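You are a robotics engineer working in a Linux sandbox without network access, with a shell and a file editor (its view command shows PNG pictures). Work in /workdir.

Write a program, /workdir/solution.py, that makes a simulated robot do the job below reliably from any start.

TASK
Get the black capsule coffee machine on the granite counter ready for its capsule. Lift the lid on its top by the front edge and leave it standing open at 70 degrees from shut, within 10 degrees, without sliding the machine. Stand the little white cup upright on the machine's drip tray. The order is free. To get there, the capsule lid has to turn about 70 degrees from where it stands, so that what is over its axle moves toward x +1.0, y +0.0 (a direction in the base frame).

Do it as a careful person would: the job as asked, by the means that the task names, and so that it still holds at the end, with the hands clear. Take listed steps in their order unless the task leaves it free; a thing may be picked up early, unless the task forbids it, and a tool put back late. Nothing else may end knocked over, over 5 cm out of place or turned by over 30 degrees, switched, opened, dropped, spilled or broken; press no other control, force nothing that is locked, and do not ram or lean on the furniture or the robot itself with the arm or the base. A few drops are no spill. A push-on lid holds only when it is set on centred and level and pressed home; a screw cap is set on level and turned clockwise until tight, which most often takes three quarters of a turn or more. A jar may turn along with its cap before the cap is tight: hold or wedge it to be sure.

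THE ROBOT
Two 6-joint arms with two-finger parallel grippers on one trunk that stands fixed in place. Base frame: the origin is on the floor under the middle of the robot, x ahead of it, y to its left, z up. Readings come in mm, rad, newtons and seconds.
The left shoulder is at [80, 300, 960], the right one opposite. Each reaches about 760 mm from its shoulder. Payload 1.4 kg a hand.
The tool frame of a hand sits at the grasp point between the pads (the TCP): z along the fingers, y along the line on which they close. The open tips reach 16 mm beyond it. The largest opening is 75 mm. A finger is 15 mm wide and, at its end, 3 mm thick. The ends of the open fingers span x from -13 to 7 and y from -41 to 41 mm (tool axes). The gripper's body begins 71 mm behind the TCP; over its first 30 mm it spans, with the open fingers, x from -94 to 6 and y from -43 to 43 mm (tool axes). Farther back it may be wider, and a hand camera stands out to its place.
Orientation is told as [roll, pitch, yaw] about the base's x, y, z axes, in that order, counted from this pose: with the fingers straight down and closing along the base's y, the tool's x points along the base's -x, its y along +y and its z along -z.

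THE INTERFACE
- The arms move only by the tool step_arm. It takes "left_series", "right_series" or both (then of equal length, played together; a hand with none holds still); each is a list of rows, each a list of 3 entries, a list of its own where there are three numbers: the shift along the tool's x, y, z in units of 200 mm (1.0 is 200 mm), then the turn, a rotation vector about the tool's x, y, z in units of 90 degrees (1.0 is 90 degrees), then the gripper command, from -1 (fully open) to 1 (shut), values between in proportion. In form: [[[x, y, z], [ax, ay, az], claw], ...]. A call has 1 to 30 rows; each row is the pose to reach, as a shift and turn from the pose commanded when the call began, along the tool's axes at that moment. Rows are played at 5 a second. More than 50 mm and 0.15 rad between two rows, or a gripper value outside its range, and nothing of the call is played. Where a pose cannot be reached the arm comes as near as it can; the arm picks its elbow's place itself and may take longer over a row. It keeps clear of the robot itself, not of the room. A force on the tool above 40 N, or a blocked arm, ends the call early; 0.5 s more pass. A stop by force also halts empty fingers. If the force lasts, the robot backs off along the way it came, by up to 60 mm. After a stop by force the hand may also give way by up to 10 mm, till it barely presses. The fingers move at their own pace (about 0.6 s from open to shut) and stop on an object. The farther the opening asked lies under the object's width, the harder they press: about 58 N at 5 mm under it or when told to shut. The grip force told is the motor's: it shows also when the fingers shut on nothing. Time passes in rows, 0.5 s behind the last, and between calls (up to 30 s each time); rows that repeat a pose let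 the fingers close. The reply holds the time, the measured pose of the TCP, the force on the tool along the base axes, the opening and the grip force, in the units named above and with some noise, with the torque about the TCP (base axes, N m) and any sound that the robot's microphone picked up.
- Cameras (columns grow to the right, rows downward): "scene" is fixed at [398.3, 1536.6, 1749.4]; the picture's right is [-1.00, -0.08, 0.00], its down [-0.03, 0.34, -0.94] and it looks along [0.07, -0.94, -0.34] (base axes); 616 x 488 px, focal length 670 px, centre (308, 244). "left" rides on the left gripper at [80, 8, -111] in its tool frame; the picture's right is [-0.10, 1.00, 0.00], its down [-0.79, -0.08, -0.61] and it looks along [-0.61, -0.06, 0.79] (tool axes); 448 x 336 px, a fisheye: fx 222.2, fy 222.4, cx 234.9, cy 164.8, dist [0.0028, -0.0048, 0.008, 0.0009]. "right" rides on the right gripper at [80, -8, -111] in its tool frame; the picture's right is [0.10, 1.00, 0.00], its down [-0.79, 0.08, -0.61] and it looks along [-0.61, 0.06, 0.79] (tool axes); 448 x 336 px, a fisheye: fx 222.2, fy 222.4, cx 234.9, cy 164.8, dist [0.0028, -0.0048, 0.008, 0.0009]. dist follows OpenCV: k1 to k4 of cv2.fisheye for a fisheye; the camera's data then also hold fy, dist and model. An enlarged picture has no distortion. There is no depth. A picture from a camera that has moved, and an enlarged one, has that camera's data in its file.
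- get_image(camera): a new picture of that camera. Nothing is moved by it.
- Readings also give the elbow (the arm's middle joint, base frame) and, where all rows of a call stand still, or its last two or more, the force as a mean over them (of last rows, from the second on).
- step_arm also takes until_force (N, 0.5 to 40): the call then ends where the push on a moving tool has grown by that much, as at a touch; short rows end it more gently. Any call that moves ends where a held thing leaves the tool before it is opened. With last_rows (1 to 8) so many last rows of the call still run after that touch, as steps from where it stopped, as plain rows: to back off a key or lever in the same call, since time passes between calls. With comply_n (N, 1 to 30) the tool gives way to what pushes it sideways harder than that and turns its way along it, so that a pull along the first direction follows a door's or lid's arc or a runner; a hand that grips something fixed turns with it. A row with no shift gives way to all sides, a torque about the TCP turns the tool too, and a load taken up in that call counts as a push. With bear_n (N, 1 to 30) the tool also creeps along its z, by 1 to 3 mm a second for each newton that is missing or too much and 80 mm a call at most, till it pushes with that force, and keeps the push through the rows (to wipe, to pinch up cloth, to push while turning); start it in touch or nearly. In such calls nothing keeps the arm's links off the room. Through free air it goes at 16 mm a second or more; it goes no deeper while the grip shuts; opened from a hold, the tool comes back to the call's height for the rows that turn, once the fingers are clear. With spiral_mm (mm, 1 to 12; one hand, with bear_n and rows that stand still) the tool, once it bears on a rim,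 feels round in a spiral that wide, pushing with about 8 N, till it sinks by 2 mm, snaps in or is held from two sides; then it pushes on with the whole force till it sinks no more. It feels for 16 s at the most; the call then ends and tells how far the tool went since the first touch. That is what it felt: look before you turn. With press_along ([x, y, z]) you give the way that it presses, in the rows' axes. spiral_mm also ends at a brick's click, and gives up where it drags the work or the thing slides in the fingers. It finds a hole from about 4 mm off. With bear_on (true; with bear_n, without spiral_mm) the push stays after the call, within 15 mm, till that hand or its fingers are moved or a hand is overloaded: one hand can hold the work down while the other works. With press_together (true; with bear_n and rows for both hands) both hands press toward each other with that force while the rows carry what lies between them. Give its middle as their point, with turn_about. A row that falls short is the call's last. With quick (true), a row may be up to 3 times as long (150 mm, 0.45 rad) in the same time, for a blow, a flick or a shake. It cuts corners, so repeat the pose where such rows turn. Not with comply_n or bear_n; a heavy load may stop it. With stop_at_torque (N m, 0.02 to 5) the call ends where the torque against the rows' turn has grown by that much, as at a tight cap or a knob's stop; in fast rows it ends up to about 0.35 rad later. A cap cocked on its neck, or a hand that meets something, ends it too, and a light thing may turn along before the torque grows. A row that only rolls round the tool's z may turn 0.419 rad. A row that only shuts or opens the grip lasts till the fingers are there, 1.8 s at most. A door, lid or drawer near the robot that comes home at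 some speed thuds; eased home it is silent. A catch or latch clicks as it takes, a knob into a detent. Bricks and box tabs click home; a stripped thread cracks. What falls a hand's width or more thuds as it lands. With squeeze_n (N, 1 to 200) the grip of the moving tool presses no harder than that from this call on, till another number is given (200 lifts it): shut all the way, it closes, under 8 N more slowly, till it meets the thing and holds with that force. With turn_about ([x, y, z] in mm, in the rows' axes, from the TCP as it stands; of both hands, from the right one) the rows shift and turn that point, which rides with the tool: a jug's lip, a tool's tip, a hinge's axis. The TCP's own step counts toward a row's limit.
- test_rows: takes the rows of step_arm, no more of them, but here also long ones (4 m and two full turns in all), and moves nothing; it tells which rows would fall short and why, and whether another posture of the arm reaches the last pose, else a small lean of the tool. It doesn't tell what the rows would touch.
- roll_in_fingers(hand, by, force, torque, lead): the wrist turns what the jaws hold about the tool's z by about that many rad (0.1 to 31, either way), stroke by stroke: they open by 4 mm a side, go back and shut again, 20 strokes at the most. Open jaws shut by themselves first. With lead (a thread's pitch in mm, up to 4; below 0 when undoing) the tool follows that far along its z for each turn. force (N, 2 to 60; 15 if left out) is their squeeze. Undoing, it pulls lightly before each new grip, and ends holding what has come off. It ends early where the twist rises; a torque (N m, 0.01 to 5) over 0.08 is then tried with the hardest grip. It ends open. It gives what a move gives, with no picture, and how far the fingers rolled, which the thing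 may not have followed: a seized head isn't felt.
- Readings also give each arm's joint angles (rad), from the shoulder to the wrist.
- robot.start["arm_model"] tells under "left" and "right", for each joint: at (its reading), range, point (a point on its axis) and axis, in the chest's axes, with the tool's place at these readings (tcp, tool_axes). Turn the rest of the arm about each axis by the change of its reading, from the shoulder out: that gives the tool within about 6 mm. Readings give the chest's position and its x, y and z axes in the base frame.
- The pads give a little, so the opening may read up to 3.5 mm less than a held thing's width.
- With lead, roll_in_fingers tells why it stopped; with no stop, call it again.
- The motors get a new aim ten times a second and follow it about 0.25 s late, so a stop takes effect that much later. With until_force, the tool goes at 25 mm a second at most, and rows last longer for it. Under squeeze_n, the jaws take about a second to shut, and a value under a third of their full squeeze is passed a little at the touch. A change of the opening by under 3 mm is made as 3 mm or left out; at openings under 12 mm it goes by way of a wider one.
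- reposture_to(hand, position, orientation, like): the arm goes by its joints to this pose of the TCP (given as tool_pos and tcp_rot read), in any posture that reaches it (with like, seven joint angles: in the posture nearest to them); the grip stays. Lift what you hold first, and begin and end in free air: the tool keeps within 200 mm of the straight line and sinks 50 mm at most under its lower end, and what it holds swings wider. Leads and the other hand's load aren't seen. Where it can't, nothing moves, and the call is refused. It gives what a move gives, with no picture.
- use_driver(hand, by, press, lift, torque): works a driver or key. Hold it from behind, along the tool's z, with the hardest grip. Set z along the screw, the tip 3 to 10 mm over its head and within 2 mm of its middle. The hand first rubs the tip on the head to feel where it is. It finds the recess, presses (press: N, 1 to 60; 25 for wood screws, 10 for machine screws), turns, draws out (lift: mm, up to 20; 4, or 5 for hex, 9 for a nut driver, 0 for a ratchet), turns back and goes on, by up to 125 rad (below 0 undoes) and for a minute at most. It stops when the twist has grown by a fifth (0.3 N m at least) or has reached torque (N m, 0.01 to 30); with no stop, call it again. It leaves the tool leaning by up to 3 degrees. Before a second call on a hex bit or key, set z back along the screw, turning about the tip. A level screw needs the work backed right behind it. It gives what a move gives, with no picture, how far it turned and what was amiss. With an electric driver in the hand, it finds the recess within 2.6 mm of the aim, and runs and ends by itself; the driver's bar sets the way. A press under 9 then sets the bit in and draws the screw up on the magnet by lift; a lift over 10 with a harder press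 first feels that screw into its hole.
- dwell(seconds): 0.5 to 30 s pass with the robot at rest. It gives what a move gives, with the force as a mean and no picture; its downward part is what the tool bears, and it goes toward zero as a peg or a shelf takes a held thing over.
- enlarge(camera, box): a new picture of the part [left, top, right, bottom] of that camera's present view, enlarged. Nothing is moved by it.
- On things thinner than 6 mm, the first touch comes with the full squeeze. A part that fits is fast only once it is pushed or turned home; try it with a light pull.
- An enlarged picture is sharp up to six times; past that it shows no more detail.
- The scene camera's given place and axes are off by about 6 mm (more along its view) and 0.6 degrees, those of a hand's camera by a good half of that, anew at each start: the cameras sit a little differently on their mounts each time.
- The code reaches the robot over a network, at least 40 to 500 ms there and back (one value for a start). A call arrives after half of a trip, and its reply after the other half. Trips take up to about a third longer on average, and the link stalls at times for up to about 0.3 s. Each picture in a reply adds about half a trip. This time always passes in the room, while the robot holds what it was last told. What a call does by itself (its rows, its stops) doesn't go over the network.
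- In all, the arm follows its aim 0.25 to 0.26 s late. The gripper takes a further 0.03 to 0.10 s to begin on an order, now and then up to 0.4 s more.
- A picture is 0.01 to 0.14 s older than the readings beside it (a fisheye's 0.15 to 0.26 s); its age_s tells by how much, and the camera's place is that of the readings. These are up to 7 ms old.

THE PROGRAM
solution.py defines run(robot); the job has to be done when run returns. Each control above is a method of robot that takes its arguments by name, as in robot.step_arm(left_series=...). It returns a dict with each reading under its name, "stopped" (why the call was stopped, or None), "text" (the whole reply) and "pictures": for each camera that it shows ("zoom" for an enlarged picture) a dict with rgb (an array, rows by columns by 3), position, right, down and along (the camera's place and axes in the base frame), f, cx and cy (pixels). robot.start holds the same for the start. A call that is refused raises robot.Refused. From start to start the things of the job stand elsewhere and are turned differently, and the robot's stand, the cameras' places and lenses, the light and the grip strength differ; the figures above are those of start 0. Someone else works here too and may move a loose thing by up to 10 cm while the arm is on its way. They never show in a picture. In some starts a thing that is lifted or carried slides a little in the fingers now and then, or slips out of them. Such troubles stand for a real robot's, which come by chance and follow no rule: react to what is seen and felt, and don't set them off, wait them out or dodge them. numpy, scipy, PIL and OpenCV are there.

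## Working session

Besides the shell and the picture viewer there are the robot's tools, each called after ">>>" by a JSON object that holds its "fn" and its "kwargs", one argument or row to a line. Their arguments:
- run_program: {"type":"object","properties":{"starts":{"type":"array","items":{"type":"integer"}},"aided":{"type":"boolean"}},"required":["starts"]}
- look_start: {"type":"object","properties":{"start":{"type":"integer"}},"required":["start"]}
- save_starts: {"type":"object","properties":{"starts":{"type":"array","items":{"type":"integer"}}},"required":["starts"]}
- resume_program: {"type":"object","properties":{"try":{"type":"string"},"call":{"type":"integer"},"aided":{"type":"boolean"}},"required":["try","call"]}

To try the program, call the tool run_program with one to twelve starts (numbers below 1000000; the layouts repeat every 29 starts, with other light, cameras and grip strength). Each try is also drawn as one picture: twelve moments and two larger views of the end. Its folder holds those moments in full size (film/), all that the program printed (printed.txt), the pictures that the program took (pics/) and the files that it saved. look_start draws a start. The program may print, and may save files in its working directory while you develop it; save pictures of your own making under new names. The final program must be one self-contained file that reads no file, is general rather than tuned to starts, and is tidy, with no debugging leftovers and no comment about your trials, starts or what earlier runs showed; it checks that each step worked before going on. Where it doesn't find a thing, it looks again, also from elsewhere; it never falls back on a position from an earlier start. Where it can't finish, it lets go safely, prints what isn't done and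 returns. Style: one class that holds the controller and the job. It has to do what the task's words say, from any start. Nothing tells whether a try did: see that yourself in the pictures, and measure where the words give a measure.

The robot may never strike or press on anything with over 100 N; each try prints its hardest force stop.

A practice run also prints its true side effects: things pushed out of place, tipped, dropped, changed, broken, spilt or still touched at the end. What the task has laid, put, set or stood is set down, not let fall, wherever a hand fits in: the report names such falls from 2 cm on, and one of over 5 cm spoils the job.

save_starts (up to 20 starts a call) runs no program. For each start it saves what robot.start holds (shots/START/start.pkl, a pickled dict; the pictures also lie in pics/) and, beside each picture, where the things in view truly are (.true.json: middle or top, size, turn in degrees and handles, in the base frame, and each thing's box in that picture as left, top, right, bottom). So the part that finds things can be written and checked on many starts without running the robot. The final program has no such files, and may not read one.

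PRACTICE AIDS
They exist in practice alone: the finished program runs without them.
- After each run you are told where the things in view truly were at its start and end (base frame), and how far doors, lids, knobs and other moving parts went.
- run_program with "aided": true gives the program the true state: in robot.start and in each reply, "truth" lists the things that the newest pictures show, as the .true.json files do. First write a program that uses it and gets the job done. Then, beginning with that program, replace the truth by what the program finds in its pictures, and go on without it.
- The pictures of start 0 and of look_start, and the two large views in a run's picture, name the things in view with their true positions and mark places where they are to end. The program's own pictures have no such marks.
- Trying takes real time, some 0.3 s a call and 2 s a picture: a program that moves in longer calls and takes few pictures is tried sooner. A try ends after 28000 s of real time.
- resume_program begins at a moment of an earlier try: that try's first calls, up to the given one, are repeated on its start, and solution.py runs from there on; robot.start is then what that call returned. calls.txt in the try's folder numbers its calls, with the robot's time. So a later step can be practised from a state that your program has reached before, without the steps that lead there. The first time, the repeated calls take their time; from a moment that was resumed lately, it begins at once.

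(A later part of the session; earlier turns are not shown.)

View /workdir/runs/046_start904/film.png

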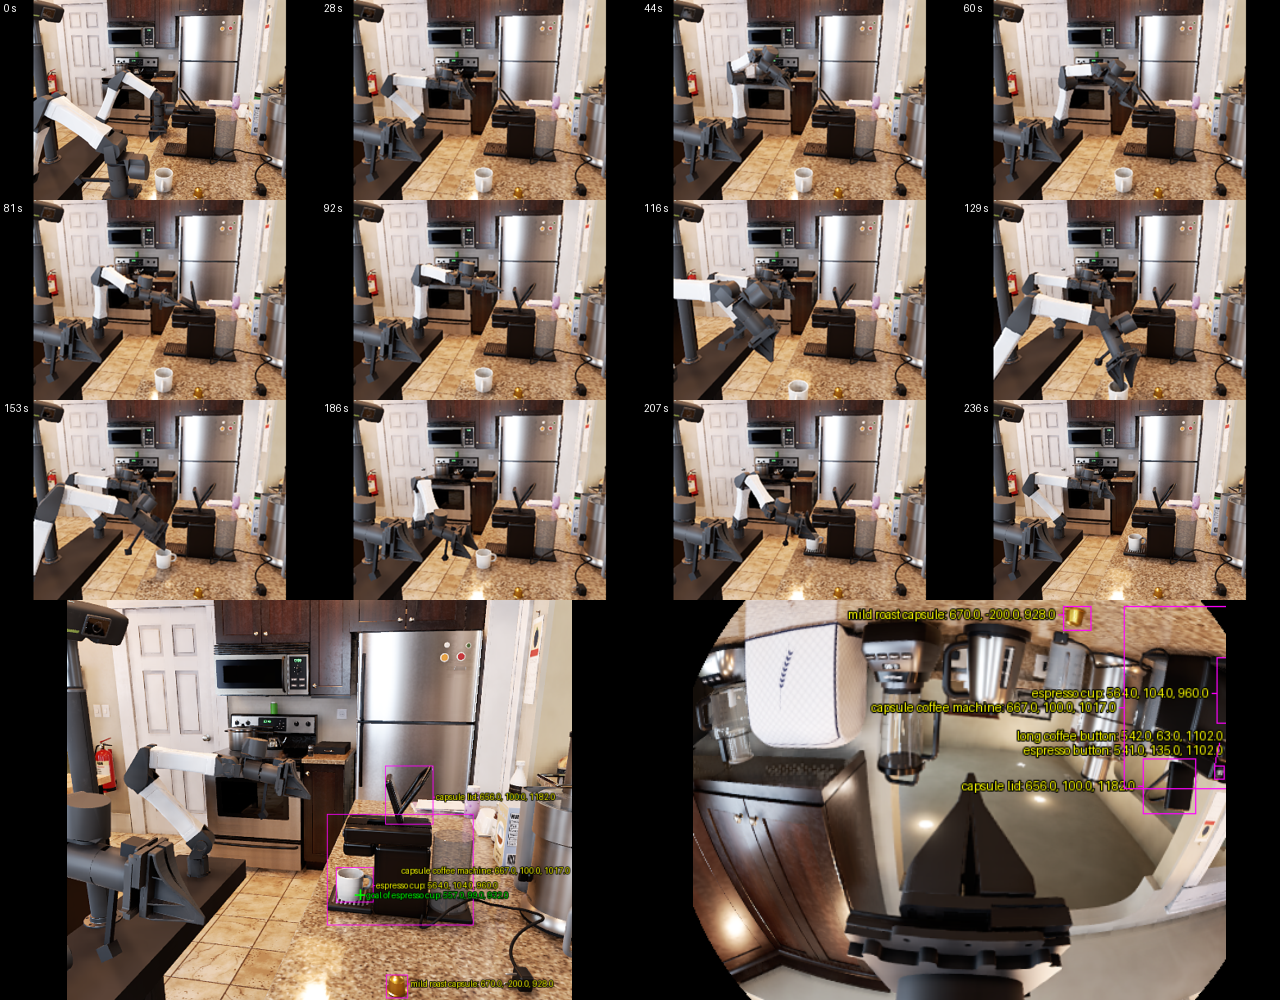

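>>> {"fn": "run_program", "kwargs": {
  "starts": [1162,1163,1167,1168,1169,1171,1174,1177,1179,1180,1181,1183]
}}

```text
start 1162: the program ran to its end; ended at 192 s after 107 calls; force stops 0; side effects: none; picture: runs/047_start1162/film.png
truly, at the start (base frame, mm): capsule lid middle [608.0, 100.0, 1139.0], turned to -0.0 degrees (shut 0.0, open 75.0); espresso cup middle [506.0, -206.0, 944.0], turned -130.0 degrees; coffee machine drip tray top [557.0, 100.0, 932.0], turned -90.0 degrees; detergent drawer middle [545.0, -315.0, 795.0], slid to 0.0 (shut 0.0, open 150.0); washer program dial middle [476.0, -492.0, 805.0], turned to -0.0 degrees (shut 0.0, open 310.0); capsule coffee machine middle [667.0, 100.0, 1017.0], turned -90.0 degrees; washer hot wash button middle [484.0, -602.0, 772.0], slid to -0.0 (shut 0.0, open 2.0); mild roast capsule middle [670.0, -200.0, 928.0], turned 0.0 degrees; washer fast spin button middle [484.0, -650.0, 772.0], slid to -0.0 (shut 0.0, open 2.0); utensil drawer middle [694.0, 25.0, 784.0], slid to 0.0 (shut 0.0, open 440.0); water tank middle [780.0, 100.0, 1012.0], turned -90.0 degrees; washer extra rinse button middle [484.0, -698.0, 772.0], slid to -0.0 (shut 0.0, open 2.0)
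truly, at the end (base frame, mm): capsule lid middle [655.0, 100.0, 1182.0], turned to 69.9 degrees (shut 0.0, open 75.0); espresso cup middle [549.0, 96.0, 960.0], turned -159.0 degrees; coffee machine drip tray top [557.0, 100.0, 932.0], turned -90.0 degrees; espresso button middle [541.0, 136.0, 1102.0], slid to -0.0 (shut 0.0, open 2.0); long coffee button middle [541.0, 64.0, 1102.0], slid to -0.0 (shut 0.0, open 2.0); washer program dial middle [476.0, -492.0, 805.0], turned to -0.0 degrees (shut 0.0, open 310.0); detergent drawer middle [545.0, -315.0, 795.0], slid to 0.0 (shut 0.0, open 150.0); mild roast capsule middle [670.0, -200.0, 928.0], turned 0.0 degrees; capsule coffee machine middle [667.0, 100.0, 1017.0], turned -90.0 degrees
truly, parts that move: capsule lid turns from 0 (shut) to 75 (open) degrees: -0 at the start, -0 to 69.9 on the way, 69.9 at the end; detergent drawer slides from 0 (shut) to 150 (open) mm: 0 at the start, 0 to 0 on the way, 0 at the end; washer program dial turns from 0 (shut) to 310 (open) degrees: -0 at the start, -0 to -0 on the way, -0 at the end; washer hot wash button slides from 0 (shut) to 2 (open) mm: -0 at the start, -0 to -0 on the way, -0 at the end; washer fast spin button slides from 0 (shut) to 2 (open) mm: -0 at the start, -0 to -0 on the way, -0 at the end; utensil drawer slides from 0 (shut) to 440 (open) mm: 0 at the start, 0 to 0 on the way, 0 at the end; washer extra rinse button slides from 0 (shut) to 2 (open) mm: -0 at the start, -0 to -0 on the way, -0 at the end; espresso button slides from 0 (shut) to 2 (open) mm: -0 at the start, -0 to -0 on the way, -0 at the end
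The cup has slid 28 mm down in the fingers.
The lid stands open at 70 degrees.
The cup stands on the drip tray.

start 1163: the program ran to its end; ended at 215 s after 136 calls; force stops 0; side effects: none; picture: runs/047_start1163/film.png
truly, at the start (base frame, mm): capsule lid middle [608.0, 100.0, 1139.0], turned to -0.0 degrees (shut 0.0, open 75.0); espresso cup middle [561.0, -88.0, 944.0], turned -92.0 degrees; coffee machine drip tray top [557.0, 100.0, 932.0], turned -90.0 degrees; detergent drawer middle [545.0, -315.0, 795.0], slid to 0.0 (shut 0.0, open 150.0); washer program dial middle [476.0, -492.0, 805.0], turned to -0.0 degrees (shut 0.0, open 310.0); mild roast capsule middle [670.0, -200.0, 928.0], turned 0.0 degrees; washer hot wash button middle [484.0, -602.0, 772.0], slid to -0.0 (shut 0.0, open 2.0); capsule coffee machine middle [667.0, 100.0, 1017.0], turned -90.0 degrees; washer fast spin button middle [484.0, -650.0, 772.0], slid to -0.0 (shut 0.0, open 2.0); utensil drawer middle [694.0, 25.0, 784.0], slid to 0.0 (shut 0.0, open 440.0); washer extra rinse button middle [484.0, -698.0, 772.0], slid to -0.0 (shut 0.0, open 2.0); water tank middle [780.0, 100.0, 1012.0], turned -90.0 degrees
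truly, at the end (base frame, mm): capsule lid middle [657.0, 100.0, 1182.0], turned to 71.3 degrees (shut 0.0, open 75.0); espresso cup middle [560.0, 96.0, 960.0], turned -10.0 degrees; coffee machine drip tray top [558.0, 100.0, 932.0], turned -90.0 degrees; espresso button middle [541.0, 136.0, 1102.0], slid to -0.0 (shut 0.0, open 2.0); long coffee button middle [542.0, 64.0, 1102.0], slid to -0.0 (shut 0.0, open 2.0); mild roast capsule middle [670.0, -200.0, 928.0], turned 0.0 degrees; capsule coffee machine middle [667.0, 100.0, 1017.0], turned -90.0 degrees
truly, parts that move: capsule lid turns from 0 (shut) to 75 (open) degrees: -0 at the start, -0 to 71.3 on the way, 71.3 at the end; detergent drawer slides from 0 (shut) to 150 (open) mm: 0 at the start, 0 to 0 on the way, 0 at the end; washer program dial turns from 0 (shut) to 310 (open) degrees: -0 at the start, -0 to -0 on the way, -0 at the end; washer hot wash button slides from 0 (shut) to 2 (open) mm: -0 at the start, -0 to -0 on the way, -0 at the end; washer fast spin button slides from 0 (shut) to 2 (open) mm: -0 at the start, -0 to -0 on the way, -0 at the end; utensil drawer slides from 0 (shut) to 440 (open) mm: 0 at the start, 0 to 0 on the way, 0 at the end; washer extra rinse button slides from 0 (shut) to 2 (open) mm: -0 at the start, -0 to -0 on the way, -0 at the end; espresso button slides from 0 (shut) to 2 (open) mm: -0 at the start, -0 to -0 on the way, -0 at the end
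The lid stands open at 72 degrees.
The cup stands on the drip tray.

start 1167: the program ran to its end; ended at 180 s after 108 calls; force stops 0; side effects: none; picture: runs/047_start1167/film.png
truly, at the start (base frame, mm): capsule lid middle [608.0, 200.0, 1139.0], turned to -0.0 degrees (shut 0.0, open 75.0); espresso cup middle [513.0, -77.0, 944.0], turned -43.0 degrees; coffee machine drip tray top [557.0, 200.0, 932.0], turned -90.0 degrees; washer program dial middle [476.0, -392.0, 805.0], turned to -0.0 degrees (shut 0.0, open 310.0); detergent drawer middle [545.0, -215.0, 795.0], slid to 0.0 (shut 0.0, open 150.0); washer hot wash button middle [484.0, -502.0, 772.0], slid to -0.0 (shut 0.0, open 2.0); washer fast spin button middle [484.0, -550.0, 772.0], slid to -0.0 (shut 0.0, open 2.0); capsule coffee machine middle [667.0, 200.0, 1017.0], turned -90.0 degrees; washer extra rinse button middle [484.0, -598.0, 772.0], slid to -0.0 (shut 0.0, open 2.0); mild roast capsule middle [670.0, -100.0, 928.0], turned 0.0 degrees; utensil drawer middle [694.0, 125.0, 784.0], slid to 0.0 (shut 0.0, open 440.0); washer power button middle [484.0, -662.0, 830.0], slid to -0.0 (shut 0.0, open 2.0); washer start button middle [484.0, -662.0, 785.0], slid to -0.0 (shut 0.0, open 2.0); water tank middle [780.0, 200.0, 1012.0], turned -90.0 degrees; washer door middle [483.0, -407.0, 475.0], turned to 0.0 degrees (shut 0.0, open 120.0); foil drawer middle [694.0, 125.0, 625.0], slid to 0.0 (shut 0.0, open 440.0)
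truly, at the end (base frame, mm): capsule lid middle [653.0, 200.0, 1182.0], turned to 67.9 degrees (shut 0.0, open 75.0); espresso cup middle [564.0, 194.0, 960.0], turned -28.0 degrees; coffee machine drip tray top [557.0, 200.0, 932.0], turned -90.0 degrees; espresso button middle [541.0, 236.0, 1102.0], slid to -0.0 (shut 0.0, open 2.0); long coffee button middle [541.0, 164.0, 1102.0], slid to -0.0 (shut 0.0, open 2.0); capsule coffee machine middle [667.0, 200.0, 1017.0], turned -90.0 degrees; detergent drawer middle [545.0, -215.0, 795.0], slid to 0.0 (shut 0.0, open 150.0); mild roast capsule middle [670.0, -100.0, 928.0], turned 0.0 degrees; water tank middle [780.0, 200.0, 1012.0], turned -90.0 degrees
truly, parts that move: capsule lid turns from 0 (shut) to 75 (open) degrees: -0 at the start, -0 to 67.9 on the way, 67.9 at the end; washer program dial turns from 0 (shut) to 310 (open) degrees: -0 at the start, -0 to -0 on the way, -0 at the end; detergent drawer slides from 0 (shut) to 150 (open) mm: 0 at the start, 0 to 0 on the way, 0 at the end; washer hot wash button slides from 0 (shut) to 2 (open) mm: -0 at the start, -0 to -0 on the way, -0 at the end; washer fast spin button slides from 0 (shut) to 2 (open) mm: -0 at the start, -0 to -0 on the way, -0 at the end; washer extra rinse button slides from 0 (shut) to 2 (open) mm: -0 at the start, -0 to -0 on the way, -0 at the end; utensil drawer slides from 0 (shut) to 440 (open) mm: 0 at the start, 0 to 0 on the way, 0 at the end; washer power button slides from 0 (shut) to 2 (open) mm: -0 at the start, -0 to -0 on the way, -0 at the end
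The lid stands open at 69 degrees.
The cup stands on the drip tray.

start 1168: the program ran to its end; ended at 185 s after 104 calls; force stops 0; side effects: none; picture: runs/047_start1168/film.png
truly, at the start (base frame, mm): capsule lid middle [608.0, 100.0, 1139.0], turned to -0.0 degrees (shut 0.0, open 75.0); espresso cup middle [508.0, -29.0, 944.0], turned 138.0 degrees; coffee machine drip tray top [557.0, 100.0, 932.0], turned -90.0 degrees; detergent drawer middle [545.0, -315.0, 795.0], slid to 0.0 (shut 0.0, open 150.0); washer program dial middle [476.0, -492.0, 805.0], turned to -0.0 degrees (shut 0.0, open 310.0); mild roast capsule middle [670.0, -200.0, 928.0], turned 0.0 degrees; washer hot wash button middle [484.0, -602.0, 772.0], slid to -0.0 (shut 0.0, open 2.0); capsule coffee machine middle [667.0, 100.0, 1017.0], turned -90.0 degrees; washer fast spin button middle [484.0, -650.0, 772.0], slid to -0.0 (shut 0.0, open 2.0); utensil drawer middle [694.0, 25.0, 784.0], slid to 0.0 (shut 0.0, open 440.0); washer extra rinse button middle [484.0, -698.0, 772.0], slid to -0.0 (shut 0.0, open 2.0); water tank middle [780.0, 100.0, 1012.0], turned -90.0 degrees
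truly, at the end (base frame, mm): capsule lid middle [657.0, 100.0, 1182.0], turned to 72.4 degrees (shut 0.0, open 75.0); espresso cup middle [543.0, 100.0, 960.0], turned 173.0 degrees; coffee machine drip tray top [557.0, 100.0, 932.0], turned -90.0 degrees; espresso button middle [541.0, 136.0, 1102.0], slid to -0.0 (shut 0.0, open 2.0); long coffee button middle [541.0, 64.0, 1102.0], slid to -0.0 (shut 0.0, open 2.0); mild roast capsule middle [670.0, -200.0, 928.0], turned 0.0 degrees; capsule coffee machine middle [667.0, 100.0, 1017.0], turned -90.0 degrees
truly, parts that move: capsule lid turns from 0 (shut) to 75 (open) degrees: -0 at the start, -0 to 72.4 on the way, 72.4 at the end; detergent drawer slides from 0 (shut) to 150 (open) mm: 0 at the start, 0 to 0 on the way, 0 at the end; washer program dial turns from 0 (shut) to 310 (open) degrees: -0 at the start, -0 to -0 on the way, -0 at the end; washer hot wash button slides from 0 (shut) to 2 (open) mm: -0 at the start, -0 to -0 on the way, -0 at the end; washer fast spin button slides from 0 (shut) to 2 (open) mm: -0 at the start, -0 to -0 on the way, -0 at the end; utensil drawer slides from 0 (shut) to 440 (open) mm: 0 at the start, 0 to 0 on the way, 0 at the end; washer extra rinse button slides from 0 (shut) to 2 (open) mm: -0 at the start, -0 to -0 on the way, -0 at the end; espresso button slides from 0 (shut) to 2 (open) mm: -0 at the start, -0 to -0 on the way, -0 at the end
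The lid stands open at 73 degrees.
The cup stands on the drip tray.

start 1169: the program ran to its end; ended at 184 s after 112 calls; force stops 0; side effects: none; picture: runs/047_start1169/film.png
truly, at the start (base frame, mm): capsule lid middle [608.0, 100.0, 1139.0], turned to -0.0 degrees (shut 0.0, open 75.0); espresso cup middle [545.0, -61.0, 944.0], turned 159.0 degrees; coffee machine drip tray top [557.0, 100.0, 932.0], turned -90.0 degrees; detergent drawer middle [545.0, -315.0, 795.0], slid to 0.0 (shut 0.0, open 150.0); washer program dial middle [476.0, -492.0, 805.0], turned to -0.0 degrees (shut 0.0, open 310.0); espresso button middle [541.0, 136.0, 1102.0], slid to -0.0 (shut 0.0, open 2.0); washer hot wash button middle [484.0, -602.0, 772.0], slid to -0.0 (shut 0.0, open 2.0); long coffee button middle [541.0, 64.0, 1102.0], slid to -0.0 (shut 0.0, open 2.0); capsule coffee machine middle [667.0, 100.0, 1017.0], turned -90.0 degrees; washer fast spin button middle [484.0, -650.0, 772.0], slid to -0.0 (shut 0.0, open 2.0); utensil drawer middle [694.0, 25.0, 784.0], slid to 0.0 (shut 0.0, open 440.0); washer extra rinse button middle [484.0, -698.0, 772.0], slid to -0.0 (shut 0.0, open 2.0); water tank middle [780.0, 100.0, 1012.0], turned -90.0 degrees
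truly, at the end (base frame, mm): capsule lid middle [656.0, 100.0, 1182.0], turned to 71.0 degrees (shut 0.0, open 75.0); espresso cup middle [544.0, 102.0, 960.0], turned 163.0 degrees; coffee machine drip tray top [557.0, 100.0, 932.0], turned -90.0 degrees; espresso button middle [541.0, 136.0, 1102.0], slid to -0.0 (shut 0.0, open 2.0); long coffee button middle [541.0, 64.0, 1102.0], slid to -0.0 (shut 0.0, open 2.0); mild roast capsule middle [670.0, -200.0, 928.0], turned 0.0 degrees; capsule coffee machine middle [667.0, 100.0, 1017.0], turned -90.0 degrees
truly, parts that move: capsule lid turns from 0 (shut) to 75 (open) degrees: -0 at the start, -0 to 71 on the way, 71 at the end; detergent drawer slides from 0 (shut) to 150 (open) mm: 0 at the start, 0 to 0 on the way, 0 at the end; washer program dial turns from 0 (shut) to 310 (open) degrees: -0 at the start, -0 to -0 on the way, -0 at the end; espresso button slides from 0 (shut) to 2 (open) mm: -0 at the start, -0 to -0 on the way, -0 at the end; washer hot wash button slides from 0 (shut) to 2 (open) mm: -0 at the start, -0 to -0 on the way, -0 at the end; long coffee button slides from 0 (shut) to 2 (open) mm: -0 at the start, -0 to -0 on the way, -0 at the end; washer fast spin button slides from 0 (shut) to 2 (open) mm: -0 at the start, -0 to -0 on the way, -0 at the end; utensil drawer slides from 0 (shut) to 440 (open) mm: 0 at the start, 0 to 0 on the way, 0 at the end
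The lid stands open at 72 degrees.
The cup stands on the drip tray.

start 1171: the program ran to its end; ended at 242 s after 135 calls; force stops 0; side effects: none; picture: runs/047_start1171/film.png
truly, at the start (base frame, mm): capsule lid middle [608.0, 100.0, 1139.0], turned to -0.0 degrees (shut 0.0, open 75.0); espresso cup middle [509.0, -189.0, 944.0], turned 131.0 degrees; coffee machine drip tray top [557.0, 100.0, 932.0], turned -90.0 degrees; detergent drawer middle [545.0, -315.0, 795.0], slid to 0.0 (shut 0.0, open 150.0); washer program dial middle [476.0, -492.0, 805.0], turned to -0.0 degrees (shut 0.0, open 310.0); mild roast capsule middle [670.0, -200.0, 928.0], turned 0.0 degrees; washer hot wash button middle [484.0, -602.0, 772.0], slid to -0.0 (shut 0.0, open 2.0); capsule coffee machine middle [667.0, 100.0, 1017.0], turned -90.0 degrees; washer fast spin button middle [484.0, -650.0, 772.0], slid to -0.0 (shut 0.0, open 2.0); utensil drawer middle [694.0, 25.0, 784.0], slid to 0.0 (shut 0.0, open 440.0); washer extra rinse button middle [484.0, -698.0, 772.0], slid to -0.0 (shut 0.0, open 2.0); water tank middle [780.0, 100.0, 1012.0], turned -90.0 degrees
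truly, at the end (base frame, mm): capsule lid middle [655.0, 100.0, 1182.0], turned to 70.2 degrees (shut 0.0, open 75.0); espresso cup middle [547.0, 97.0, 960.0], turned 178.0 degrees; coffee machine drip tray top [557.0, 100.0, 932.0], turned -90.0 degrees; espresso button middle [541.0, 136.0, 1102.0], slid to -0.0 (shut 0.0, open 2.0); long coffee button middle [541.0, 64.0, 1102.0], slid to -0.0 (shut 0.0, open 2.0); mild roast capsule middle [670.0, -200.0, 928.0], turned 0.0 degrees; capsule coffee machine middle [667.0, 100.0, 1017.0], turned -90.0 degrees
truly, parts that move: capsule lid turns from 0 (shut) to 75 (open) degrees: -0 at the start, -0 to 70.2 on the way, 70.2 at the end; detergent drawer slides from 0 (shut) to 150 (open) mm: 0 at the start, 0 to 0 on the way, 0 at the end; washer program dial turns from 0 (shut) to 310 (open) degrees: -0 at the start, -0 to -0 on the way, -0 at the end; washer hot wash button slides from 0 (shut) to 2 (open) mm: -0 at the start, -0 to -0 on the way, -0 at the end; washer fast spin button slides from 0 (shut) to 2 (open) mm: -0 at the start, -0 to -0 on the way, -0 at the end; utensil drawer slides from 0 (shut) to 440 (open) mm: 0 at the start, 0 to 0 on the way, 0 at the end; washer extra rinse button slides from 0 (shut) to 2 (open) mm: -0 at the start, -0 to -0 on the way, -0 at the end; espresso button slides from 0 (shut) to 2 (open) mm: -0 at the start, -0 to -0 on the way, -0 at the end
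The left arm stopped early: stopped in row 4 (left hand): the held thing left the tool; the commanded pose is now the measured one
The fingers have no firm hold on the cup.
The lid stands open at 71 degrees.
The cup stands on the drip tray.

start 1174: the program ran to its end; ended at 183 s after 109 calls; force stops 0; side effects: none; picture: runs/047_start1174/film.png
truly, at the start (base frame, mm): capsule lid middle [608.0, 100.0, 1139.0], turned to -0.0 degrees (shut 0.0, open 75.0); espresso cup middle [527.0, -252.0, 944.0], turned 6.0 degrees; coffee machine drip tray top [557.0, 100.0, 932.0], turned -90.0 degrees; detergent drawer middle [545.0, -315.0, 795.0], slid to 0.0 (shut 0.0, open 150.0); washer program dial middle [476.0, -492.0, 805.0], turned to -0.0 degrees (shut 0.0, open 310.0); capsule coffee machine middle [667.0, 100.0, 1017.0], turned -90.0 degrees; washer hot wash button middle [484.0, -602.0, 772.0], slid to -0.0 (shut 0.0, open 2.0); mild roast capsule middle [670.0, -200.0, 928.0], turned 0.0 degrees; washer fast spin button middle [484.0, -650.0, 772.0], slid to -0.0 (shut 0.0, open 2.0); utensil drawer middle [694.0, 25.0, 784.0], slid to 0.0 (shut 0.0, open 440.0); water tank middle [780.0, 100.0, 1012.0], turned -90.0 degrees
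truly, at the end (base frame, mm): capsule lid middle [653.0, 100.0, 1182.0], turned to 68.0 degrees (shut 0.0, open 75.0); espresso cup middle [561.0, 100.0, 960.0], turned -4.0 degrees; coffee machine drip tray top [558.0, 99.0, 932.0], turned -90.0 degrees; espresso button middle [541.0, 135.0, 1102.0], slid to -0.0 (shut 0.0, open 2.0); long coffee button middle [542.0, 63.0, 1102.0], slid to -0.0 (shut 0.0, open 2.0); mild roast capsule middle [670.0, -200.0, 928.0], turned 0.0 degrees; capsule coffee machine middle [667.0, 100.0, 1017.0], turned -90.0 degrees
truly, parts that move: capsule lid turns from 0 (shut) to 75 (open) degrees: -0 at the start, -0 to 68 on the way, 68 at the end; detergent drawer slides from 0 (shut) to 150 (open) mm: 0 at the start, 0 to 0 on the way, 0 at the end; washer program dial turns from 0 (shut) to 310 (open) degrees: -0 at the start, -0 to -0 on the way, -0 at the end; washer hot wash button slides from 0 (shut) to 2 (open) mm: -0 at the start, -0 to -0 on the way, -0 at the end; washer fast spin button slides from 0 (shut) to 2 (open) mm: -0 at the start, -0 to -0 on the way, -0 at the end; utensil drawer slides from 0 (shut) to 440 (open) mm: 0 at the start, 0 to 0 on the way, 0 at the end; espresso button slides from 0 (shut) to 2 (open) mm: -0 at the start, -0 to -0 on the way, -0 at the end; long coffee button slides from 0 (shut) to 2 (open) mm: -0 at the start, -0 to -0 on the way, -0 at the end
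The lid stands open at 68 degrees.
The cup stands on the drip tray.

start 1177: the program ran to its end; ended at 338 s after 195 calls; force stops 0; side effects: none; picture: runs/047_start1177/film.png
truly, at the start (base frame, mm): capsule lid middle [608.0, 200.0, 1139.0], turned to -0.0 degrees (shut 0.0, open 75.0); espresso cup middle [584.0, -162.0, 944.0], turned -43.0 degrees; coffee machine drip tray top [557.0, 200.0, 932.0], turned -90.0 degrees; washer program dial middle [476.0, -392.0, 805.0], turned to -0.0 degrees (shut 0.0, open 310.0); detergent drawer middle [545.0, -215.0, 795.0], slid to 0.0 (shut 0.0, open 150.0); washer hot wash button middle [484.0, -502.0, 772.0], slid to -0.0 (shut 0.0, open 2.0); washer fast spin button middle [484.0, -550.0, 772.0], slid to -0.0 (shut 0.0, open 2.0); capsule coffee machine middle [667.0, 200.0, 1017.0], turned -90.0 degrees; washer extra rinse button middle [484.0, -598.0, 772.0], slid to -0.0 (shut 0.0, open 2.0); mild roast capsule middle [670.0, -100.0, 928.0], turned 0.0 degrees; utensil drawer middle [694.0, 125.0, 784.0], slid to 0.0 (shut 0.0, open 440.0); washer power button middle [484.0, -662.0, 830.0], slid to -0.0 (shut 0.0, open 2.0); washer start button middle [484.0, -662.0, 785.0], slid to -0.0 (shut 0.0, open 2.0); water tank middle [780.0, 200.0, 1012.0], turned -90.0 degrees; foil drawer middle [694.0, 125.0, 625.0], slid to 0.0 (shut 0.0, open 440.0); washer door middle [483.0, -407.0, 475.0], turned to 0.0 degrees (shut 0.0, open 120.0)
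truly, at the end (base frame, mm): capsule lid middle [655.0, 200.0, 1182.0], turned to 69.6 degrees (shut 0.0, open 75.0); espresso cup middle [562.0, 195.0, 960.0], turned -18.0 degrees; coffee machine drip tray top [557.0, 200.0, 932.0], turned -90.0 degrees; espresso button middle [541.0, 236.0, 1102.0], slid to -0.0 (shut 0.0, open 2.0); long coffee button middle [541.0, 164.0, 1102.0], slid to -0.0 (shut 0.0, open 2.0); washer program dial middle [476.0, -392.0, 805.0], turned to -0.0 degrees (shut 0.0, open 310.0); capsule coffee machine middle [667.0, 200.0, 1017.0], turned -90.0 degrees; detergent drawer middle [545.0, -215.0, 795.0], slid to 0.0 (shut 0.0, open 150.0); mild roast capsule middle [670.0, -100.0, 928.0], turned 0.0 degrees; water tank middle [780.0, 200.0, 1012.0], turned -90.0 degrees
truly, parts that move: capsule lid turns from 0 (shut) to 75 (open) degrees: -0 at the start, -0 to 69.6 on the way, 69.6 at the end; washer program dial turns from 0 (shut) to 310 (open) degrees: -0 at the start, -0 to -0 on the way, -0 at the end; detergent drawer slides from 0 (shut) to 150 (open) mm: 0 at the start, 0 to 0 on the way, 0 at the end; washer hot wash button slides from 0 (shut) to 2 (open) mm: -0 at the start, -0 to -0 on the way, -0 at the end; washer fast spin button slides from 0 (shut) to 2 (open) mm: -0 at the start, -0 to -0 on the way, -0 at the end; washer extra rinse button slides from 0 (shut) to 2 (open) mm: -0 at the start, -0 to -0 on the way, -0 at the end; utensil drawer slides from 0 (shut) to 440 (open) mm: 0 at the start, 0 to 0 on the way, 0 at the end; washer power button slides from 0 (shut) to 2 (open) mm: -0 at the start, -0 to -0 on the way, -0 at the end
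The left arm stopped early: out of reach
The cup has slid 12 mm down in the fingers.
The fingers have no firm hold on the cup.
The cup has slid 31 mm down in the fingers.
The fingers have no firm hold on the cup.
The cup has slid 15 mm down in the fingers.
The lid stands open at 70 degrees.
The cup stands on the drip tray.

start 1179: the program ran to its end; ended at 234 s after 129 calls; force stops 0; side effects: none; picture: runs/047_start1179/film.png
truly, at the start (base frame, mm): capsule lid middle [608.0, 200.0, 1139.0], turned to -0.0 degrees (shut 0.0, open 75.0); espresso cup middle [521.0, -189.0, 944.0], turned -142.0 degrees; coffee machine drip tray top [557.0, 200.0, 932.0], turned -90.0 degrees; washer program dial middle [476.0, -392.0, 805.0], turned to -0.0 degrees (shut 0.0, open 310.0); detergent drawer middle [545.0, -215.0, 795.0], slid to 0.0 (shut 0.0, open 150.0); washer hot wash button middle [484.0, -502.0, 772.0], slid to -0.0 (shut 0.0, open 2.0); washer fast spin button middle [484.0, -550.0, 772.0], slid to -0.0 (shut 0.0, open 2.0); capsule coffee machine middle [667.0, 200.0, 1017.0], turned -90.0 degrees; washer extra rinse button middle [484.0, -598.0, 772.0], slid to -0.0 (shut 0.0, open 2.0); mild roast capsule middle [670.0, -100.0, 928.0], turned 0.0 degrees; utensil drawer middle [694.0, 125.0, 784.0], slid to 0.0 (shut 0.0, open 440.0); washer power button middle [484.0, -662.0, 830.0], slid to -0.0 (shut 0.0, open 2.0); washer start button middle [484.0, -662.0, 785.0], slid to -0.0 (shut 0.0, open 2.0); water tank middle [780.0, 200.0, 1012.0], turned -90.0 degrees; foil drawer middle [694.0, 125.0, 625.0], slid to 0.0 (shut 0.0, open 440.0); washer door middle [483.0, -407.0, 475.0], turned to 0.0 degrees (shut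 0.0, open 120.0)
truly, at the end (base frame, mm): capsule lid middle [655.0, 200.0, 1182.0], turned to 70.0 degrees (shut 0.0, open 75.0); espresso cup middle [544.0, 197.0, 960.0], turned 180.0 degrees; coffee machine drip tray top [557.0, 200.0, 932.0], turned -90.0 degrees; espresso button middle [541.0, 236.0, 1102.0], slid to -0.0 (shut 0.0, open 2.0); long coffee button middle [541.0, 164.0, 1102.0], slid to -0.0 (shut 0.0, open 2.0); capsule coffee machine middle [667.0, 200.0, 1017.0], turned -90.0 degrees; mild roast capsule middle [670.0, -100.0, 928.0], turned 0.0 degrees; water tank middle [780.0, 200.0, 1012.0], turned -90.0 degrees
truly, parts that move: capsule lid turns from 0 (shut) to 75 (open) degrees: -0 at the start, -0 to 70 on the way, 70 at the end; washer program dial turns from 0 (shut) to 310 (open) degrees: -0 at the start, -0 to -0 on the way, -0 at the end; detergent drawer slides from 0 (shut) to 150 (open) mm: 0 at the start, 0 to 0 on the way, 0 at the end; washer hot wash button slides from 0 (shut) to 2 (open) mm: -0 at the start, -0 to -0 on the way, -0 at the end; washer fast spin button slides from 0 (shut) to 2 (open) mm: -0 at the start, -0 to -0 on the way, -0 at the end; washer extra rinse button slides from 0 (shut) to 2 (open) mm: -0 at the start, -0 to -0 on the way, -0 at the end; utensil drawer slides from 0 (shut) to 440 (open) mm: 0 at the start, 0 to 0 on the way, 0 at the end; washer power button slides from 0 (shut) to 2 (open) mm: -0 at the start, -0 to -0 on the way, -0 at the end
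The lid stands open at 71 degrees.
The cup stands on the drip tray.

start 1180: the program ran to its end; ended at 196 s after 120 calls; force stops 0; side effects: none; picture: runs/047_start1180/film.png
truly, at the start (base frame, mm): capsule lid middle [608.0, 150.0, 1139.0], turned to -0.0 degrees (shut 0.0, open 75.0); espresso cup middle [502.0, -219.0, 944.0], turned -82.0 degrees; coffee machine drip tray top [557.0, 150.0, 932.0], turned -90.0 degrees; detergent drawer middle [545.0, -265.0, 795.0], slid to 0.0 (shut 0.0, open 150.0); washer program dial middle [476.0, -442.0, 805.0], turned to -0.0 degrees (shut 0.0, open 310.0); washer hot wash button middle [484.0, -552.0, 772.0], slid to -0.0 (shut 0.0, open 2.0); mild roast capsule middle [670.0, -150.0, 928.0], turned 0.0 degrees; capsule coffee machine middle [667.0, 150.0, 1017.0], turned -90.0 degrees; washer fast spin button middle [484.0, -600.0, 772.0], slid to -0.0 (shut 0.0, open 2.0); washer extra rinse button middle [484.0, -648.0, 772.0], slid to -0.0 (shut 0.0, open 2.0); utensil drawer middle [694.0, 75.0, 784.0], slid to 0.0 (shut 0.0, open 440.0); washer power button middle [484.0, -712.0, 830.0], slid to -0.0 (shut 0.0, open 2.0); water tank middle [780.0, 150.0, 1012.0], turned -90.0 degrees; washer start button middle [484.0, -712.0, 785.0], slid to -0.0 (shut 0.0, open 2.0); washer door middle [483.0, -457.0, 475.0], turned to 0.0 degrees (shut 0.0, open 120.0)
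truly, at the end (base frame, mm): capsule lid middle [656.0, 150.0, 1182.0], turned to 71.1 degrees (shut 0.0, open 75.0); espresso cup middle [560.0, 143.0, 960.0], turned -25.0 degrees; coffee machine drip tray top [557.0, 150.0, 932.0], turned -90.0 degrees; espresso button middle [541.0, 186.0, 1102.0], slid to -0.0 (shut 0.0, open 2.0); long coffee button middle [541.0, 114.0, 1102.0], slid to -0.0 (shut 0.0, open 2.0); capsule coffee machine middle [667.0, 150.0, 1017.0], turned -90.0 degrees; mild roast capsule middle [670.0, -150.0, 928.0], turned 0.0 degrees
truly, parts that move: capsule lid turns from 0 (shut) to 75 (open) degrees: -0 at the start, -0 to 71.1 on the way, 71.1 at the end; detergent drawer slides from 0 (shut) to 150 (open) mm: 0 at the start, 0 to 0 on the way, 0 at the end; washer program dial turns from 0 (shut) to 310 (open) degrees: -0 at the start, -0 to -0 on the way, -0 at the end; washer hot wash button slides from 0 (shut) to 2 (open) mm: -0 at the start, -0 to -0 on the way, -0 at the end; washer fast spin button slides from 0 (shut) to 2 (open) mm: -0 at the start, -0 to -0 on the way, -0 at the end; washer extra rinse button slides from 0 (shut) to 2 (open) mm: -0 at the start, -0 to -0 on the way, -0 at the end; utensil drawer slides from 0 (shut) to 440 (open) mm: 0 at the start, 0 to 0 on the way, 0 at the end; washer power button slides from 0 (shut) to 2 (open) mm: -0 at the start, -0 to -0 on the way, -0 at the end
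The cup has slid 10 mm down in the fingers.
The lid stands open at 72 degrees.
The cup stands on the drip tray.

start 1181: the program ran to its end; ended at 279 s after 159 calls; force stops 0; side effects: none; picture: runs/047_start1181/film.png
truly, at the start (base frame, mm): capsule lid middle [608.0, 100.0, 1139.0], turned to -0.0 degrees (shut 0.0, open 75.0); espresso cup middle [670.0, -114.0, 944.0], turned -52.0 degrees; coffee machine drip tray top [557.0, 100.0, 932.0], turned -90.0 degrees; detergent drawer middle [545.0, -315.0, 795.0], slid to 0.0 (shut 0.0, open 150.0); washer program dial middle [476.0, -492.0, 805.0], turned to -0.0 degrees (shut 0.0, open 310.0); mild roast capsule middle [670.0, -200.0, 928.0], turned 0.0 degrees; espresso button middle [541.0, 136.0, 1102.0], slid to -0.0 (shut 0.0, open 2.0); washer hot wash button middle [484.0, -602.0, 772.0], slid to -0.0 (shut 0.0, open 2.0); long coffee button middle [541.0, 64.0, 1102.0], slid to -0.0 (shut 0.0, open 2.0); capsule coffee machine middle [667.0, 100.0, 1017.0], turned -90.0 degrees; washer fast spin button middle [484.0, -650.0, 772.0], slid to -0.0 (shut 0.0, open 2.0); utensil drawer middle [694.0, 25.0, 784.0], slid to 0.0 (shut 0.0, open 440.0); washer extra rinse button middle [484.0, -698.0, 772.0], slid to -0.0 (shut 0.0, open 2.0); water tank middle [780.0, 100.0, 1012.0], turned -90.0 degrees
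truly, at the end (base frame, mm): capsule lid middle [655.0, 100.0, 1182.0], turned to 70.4 degrees (shut 0.0, open 75.0); espresso cup middle [564.0, 95.0, 960.0], turned -15.0 degrees; coffee machine drip tray top [557.0, 100.0, 932.0], turned -90.0 degrees; espresso button middle [541.0, 136.0, 1102.0], slid to -0.0 (shut 0.0, open 2.0); long coffee button middle [541.0, 64.0, 1102.0], slid to -0.0 (shut 0.0, open 2.0); mild roast capsule middle [670.0, -200.0, 928.0], turned 0.0 degrees; capsule coffee machine middle [667.0, 100.0, 1017.0], turned -90.0 degrees
truly, parts that move: capsule lid turns from 0 (shut) to 75 (open) degrees: -0 at the start, -0 to 70.4 on the way, 70.4 at the end; detergent drawer slides from 0 (shut) to 150 (open) mm: 0 at the start, 0 to 0 on the way, 0 at the end; washer program dial turns from 0 (shut) to 310 (open) degrees: -0 at the start, -0 to -0 on the way, -0 at the end; espresso button slides from 0 (shut) to 2 (open) mm: -0 at the start, -0 to -0 on the way, -0 at the end; washer hot wash button slides from 0 (shut) to 2 (open) mm: -0 at the start, -0 to -0 on the way, -0 at the end; long coffee button slides from 0 (shut) to 2 (open) mm: -0 at the start, -0 to -0 on the way, -0 at the end; washer fast spin button slides from 0 (shut) to 2 (open) mm: -0 at the start, -0 to -0 on the way, -0 at the end; utensil drawer slides from 0 (shut) to 440 (open) mm: 0 at the start, 0 to 0 on the way, 0 at the end
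The left arm stopped early: out of reach
The cup is no longer where it stood.
The lid stands open at 71 degrees.
The cup stands on the drip tray.

start 1183: the program ran to its end; ended at 261 s after 133 calls; force stops 0; side effects: none; picture: runs/047_start1183/film.png
truly, at the start (base frame, mm): capsule lid middle [608.0, 100.0, 1139.0], turned to -0.0 degrees (shut 0.0, open 75.0); espresso cup middle [563.0, -53.0, 944.0], turned -40.0 degrees; coffee machine drip tray top [557.0, 100.0, 932.0], turned -90.0 degrees; detergent drawer middle [545.0, -315.0, 795.0], slid to 0.0 (shut 0.0, open 150.0); washer program dial middle [476.0, -492.0, 805.0], turned to -0.0 degrees (shut 0.0, open 310.0); mild roast capsule middle [670.0, -200.0, 928.0], turned 0.0 degrees; washer hot wash button middle [484.0, -602.0, 772.0], slid to -0.0 (shut 0.0, open 2.0); capsule coffee machine middle [667.0, 100.0, 1017.0], turned -90.0 degrees; washer fast spin button middle [484.0, -650.0, 772.0], slid to -0.0 (shut 0.0, open 2.0); utensil drawer middle [694.0, 25.0, 784.0], slid to 0.0 (shut 0.0, open 440.0); washer extra rinse button middle [484.0, -698.0, 772.0], slid to -0.0 (shut 0.0, open 2.0); water tank middle [780.0, 100.0, 1012.0], turned -90.0 degrees
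truly, at the end (base frame, mm): capsule lid middle [655.0, 100.0, 1182.0], turned to 70.0 degrees (shut 0.0, open 75.0); espresso cup middle [563.0, 93.0, 960.0], turned -22.0 degrees; coffee machine drip tray top [557.0, 100.0, 932.0], turned -90.0 degrees; espresso button middle [541.0, 136.0, 1102.0], slid to -0.0 (shut 0.0, open 2.0); long coffee button middle [541.0, 64.0, 1102.0], slid to -0.0 (shut 0.0, open 2.0); mild roast capsule middle [670.0, -200.0, 928.0], turned 0.0 degrees; capsule coffee machine middle [667.0, 100.0, 1017.0], turned -90.0 degrees
truly, parts that move: capsule lid turns from 0 (shut) to 75 (open) degrees: -0 at the start, -0 to 70 on the way, 70 at the end; detergent drawer slides from 0 (shut) to 150 (open) mm: 0 at the start, 0 to 0 on the way, 0 at the end; washer program dial turns from 0 (shut) to 310 (open) degrees: -0 at the start, -0 to -0 on the way, -0 at the end; washer hot wash button slides from 0 (shut) to 2 (open) mm: -0 at the start, -0 to -0 on the way, -0 at the end; washer fast spin button slides from 0 (shut) to 2 (open) mm: -0 at the start, -0 to -0 on the way, -0 at the end; utensil drawer slides from 0 (shut) to 440 (open) mm: 0 at the start, 0 to 0 on the way, 0 at the end; washer extra rinse button slides from 0 (shut) to 2 (open) mm: -0 at the start, -0 to -0 on the way, -0 at the end; espresso button slides from 0 (shut) to 2 (open) mm: -0 at the start, -0 to -0 on the way, -0 at the end
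The lid stands open at 71 degrees.
The cup stands on the drip tray.
```

```bash
cd /workdir && cmp solution.py runs/047_start1183/solution.py && cmp solution.py dev/final_a.py && echo "solution.py is the tested clean file"; grep -lE 'slid|left the tool' runs/04[67]_*/printed.txt | wc -l; grep -l 'out of reach' runs/04[67]_*/printed.txt | wc -l
```

```text
solution.py is the tested clean file
6
4
```

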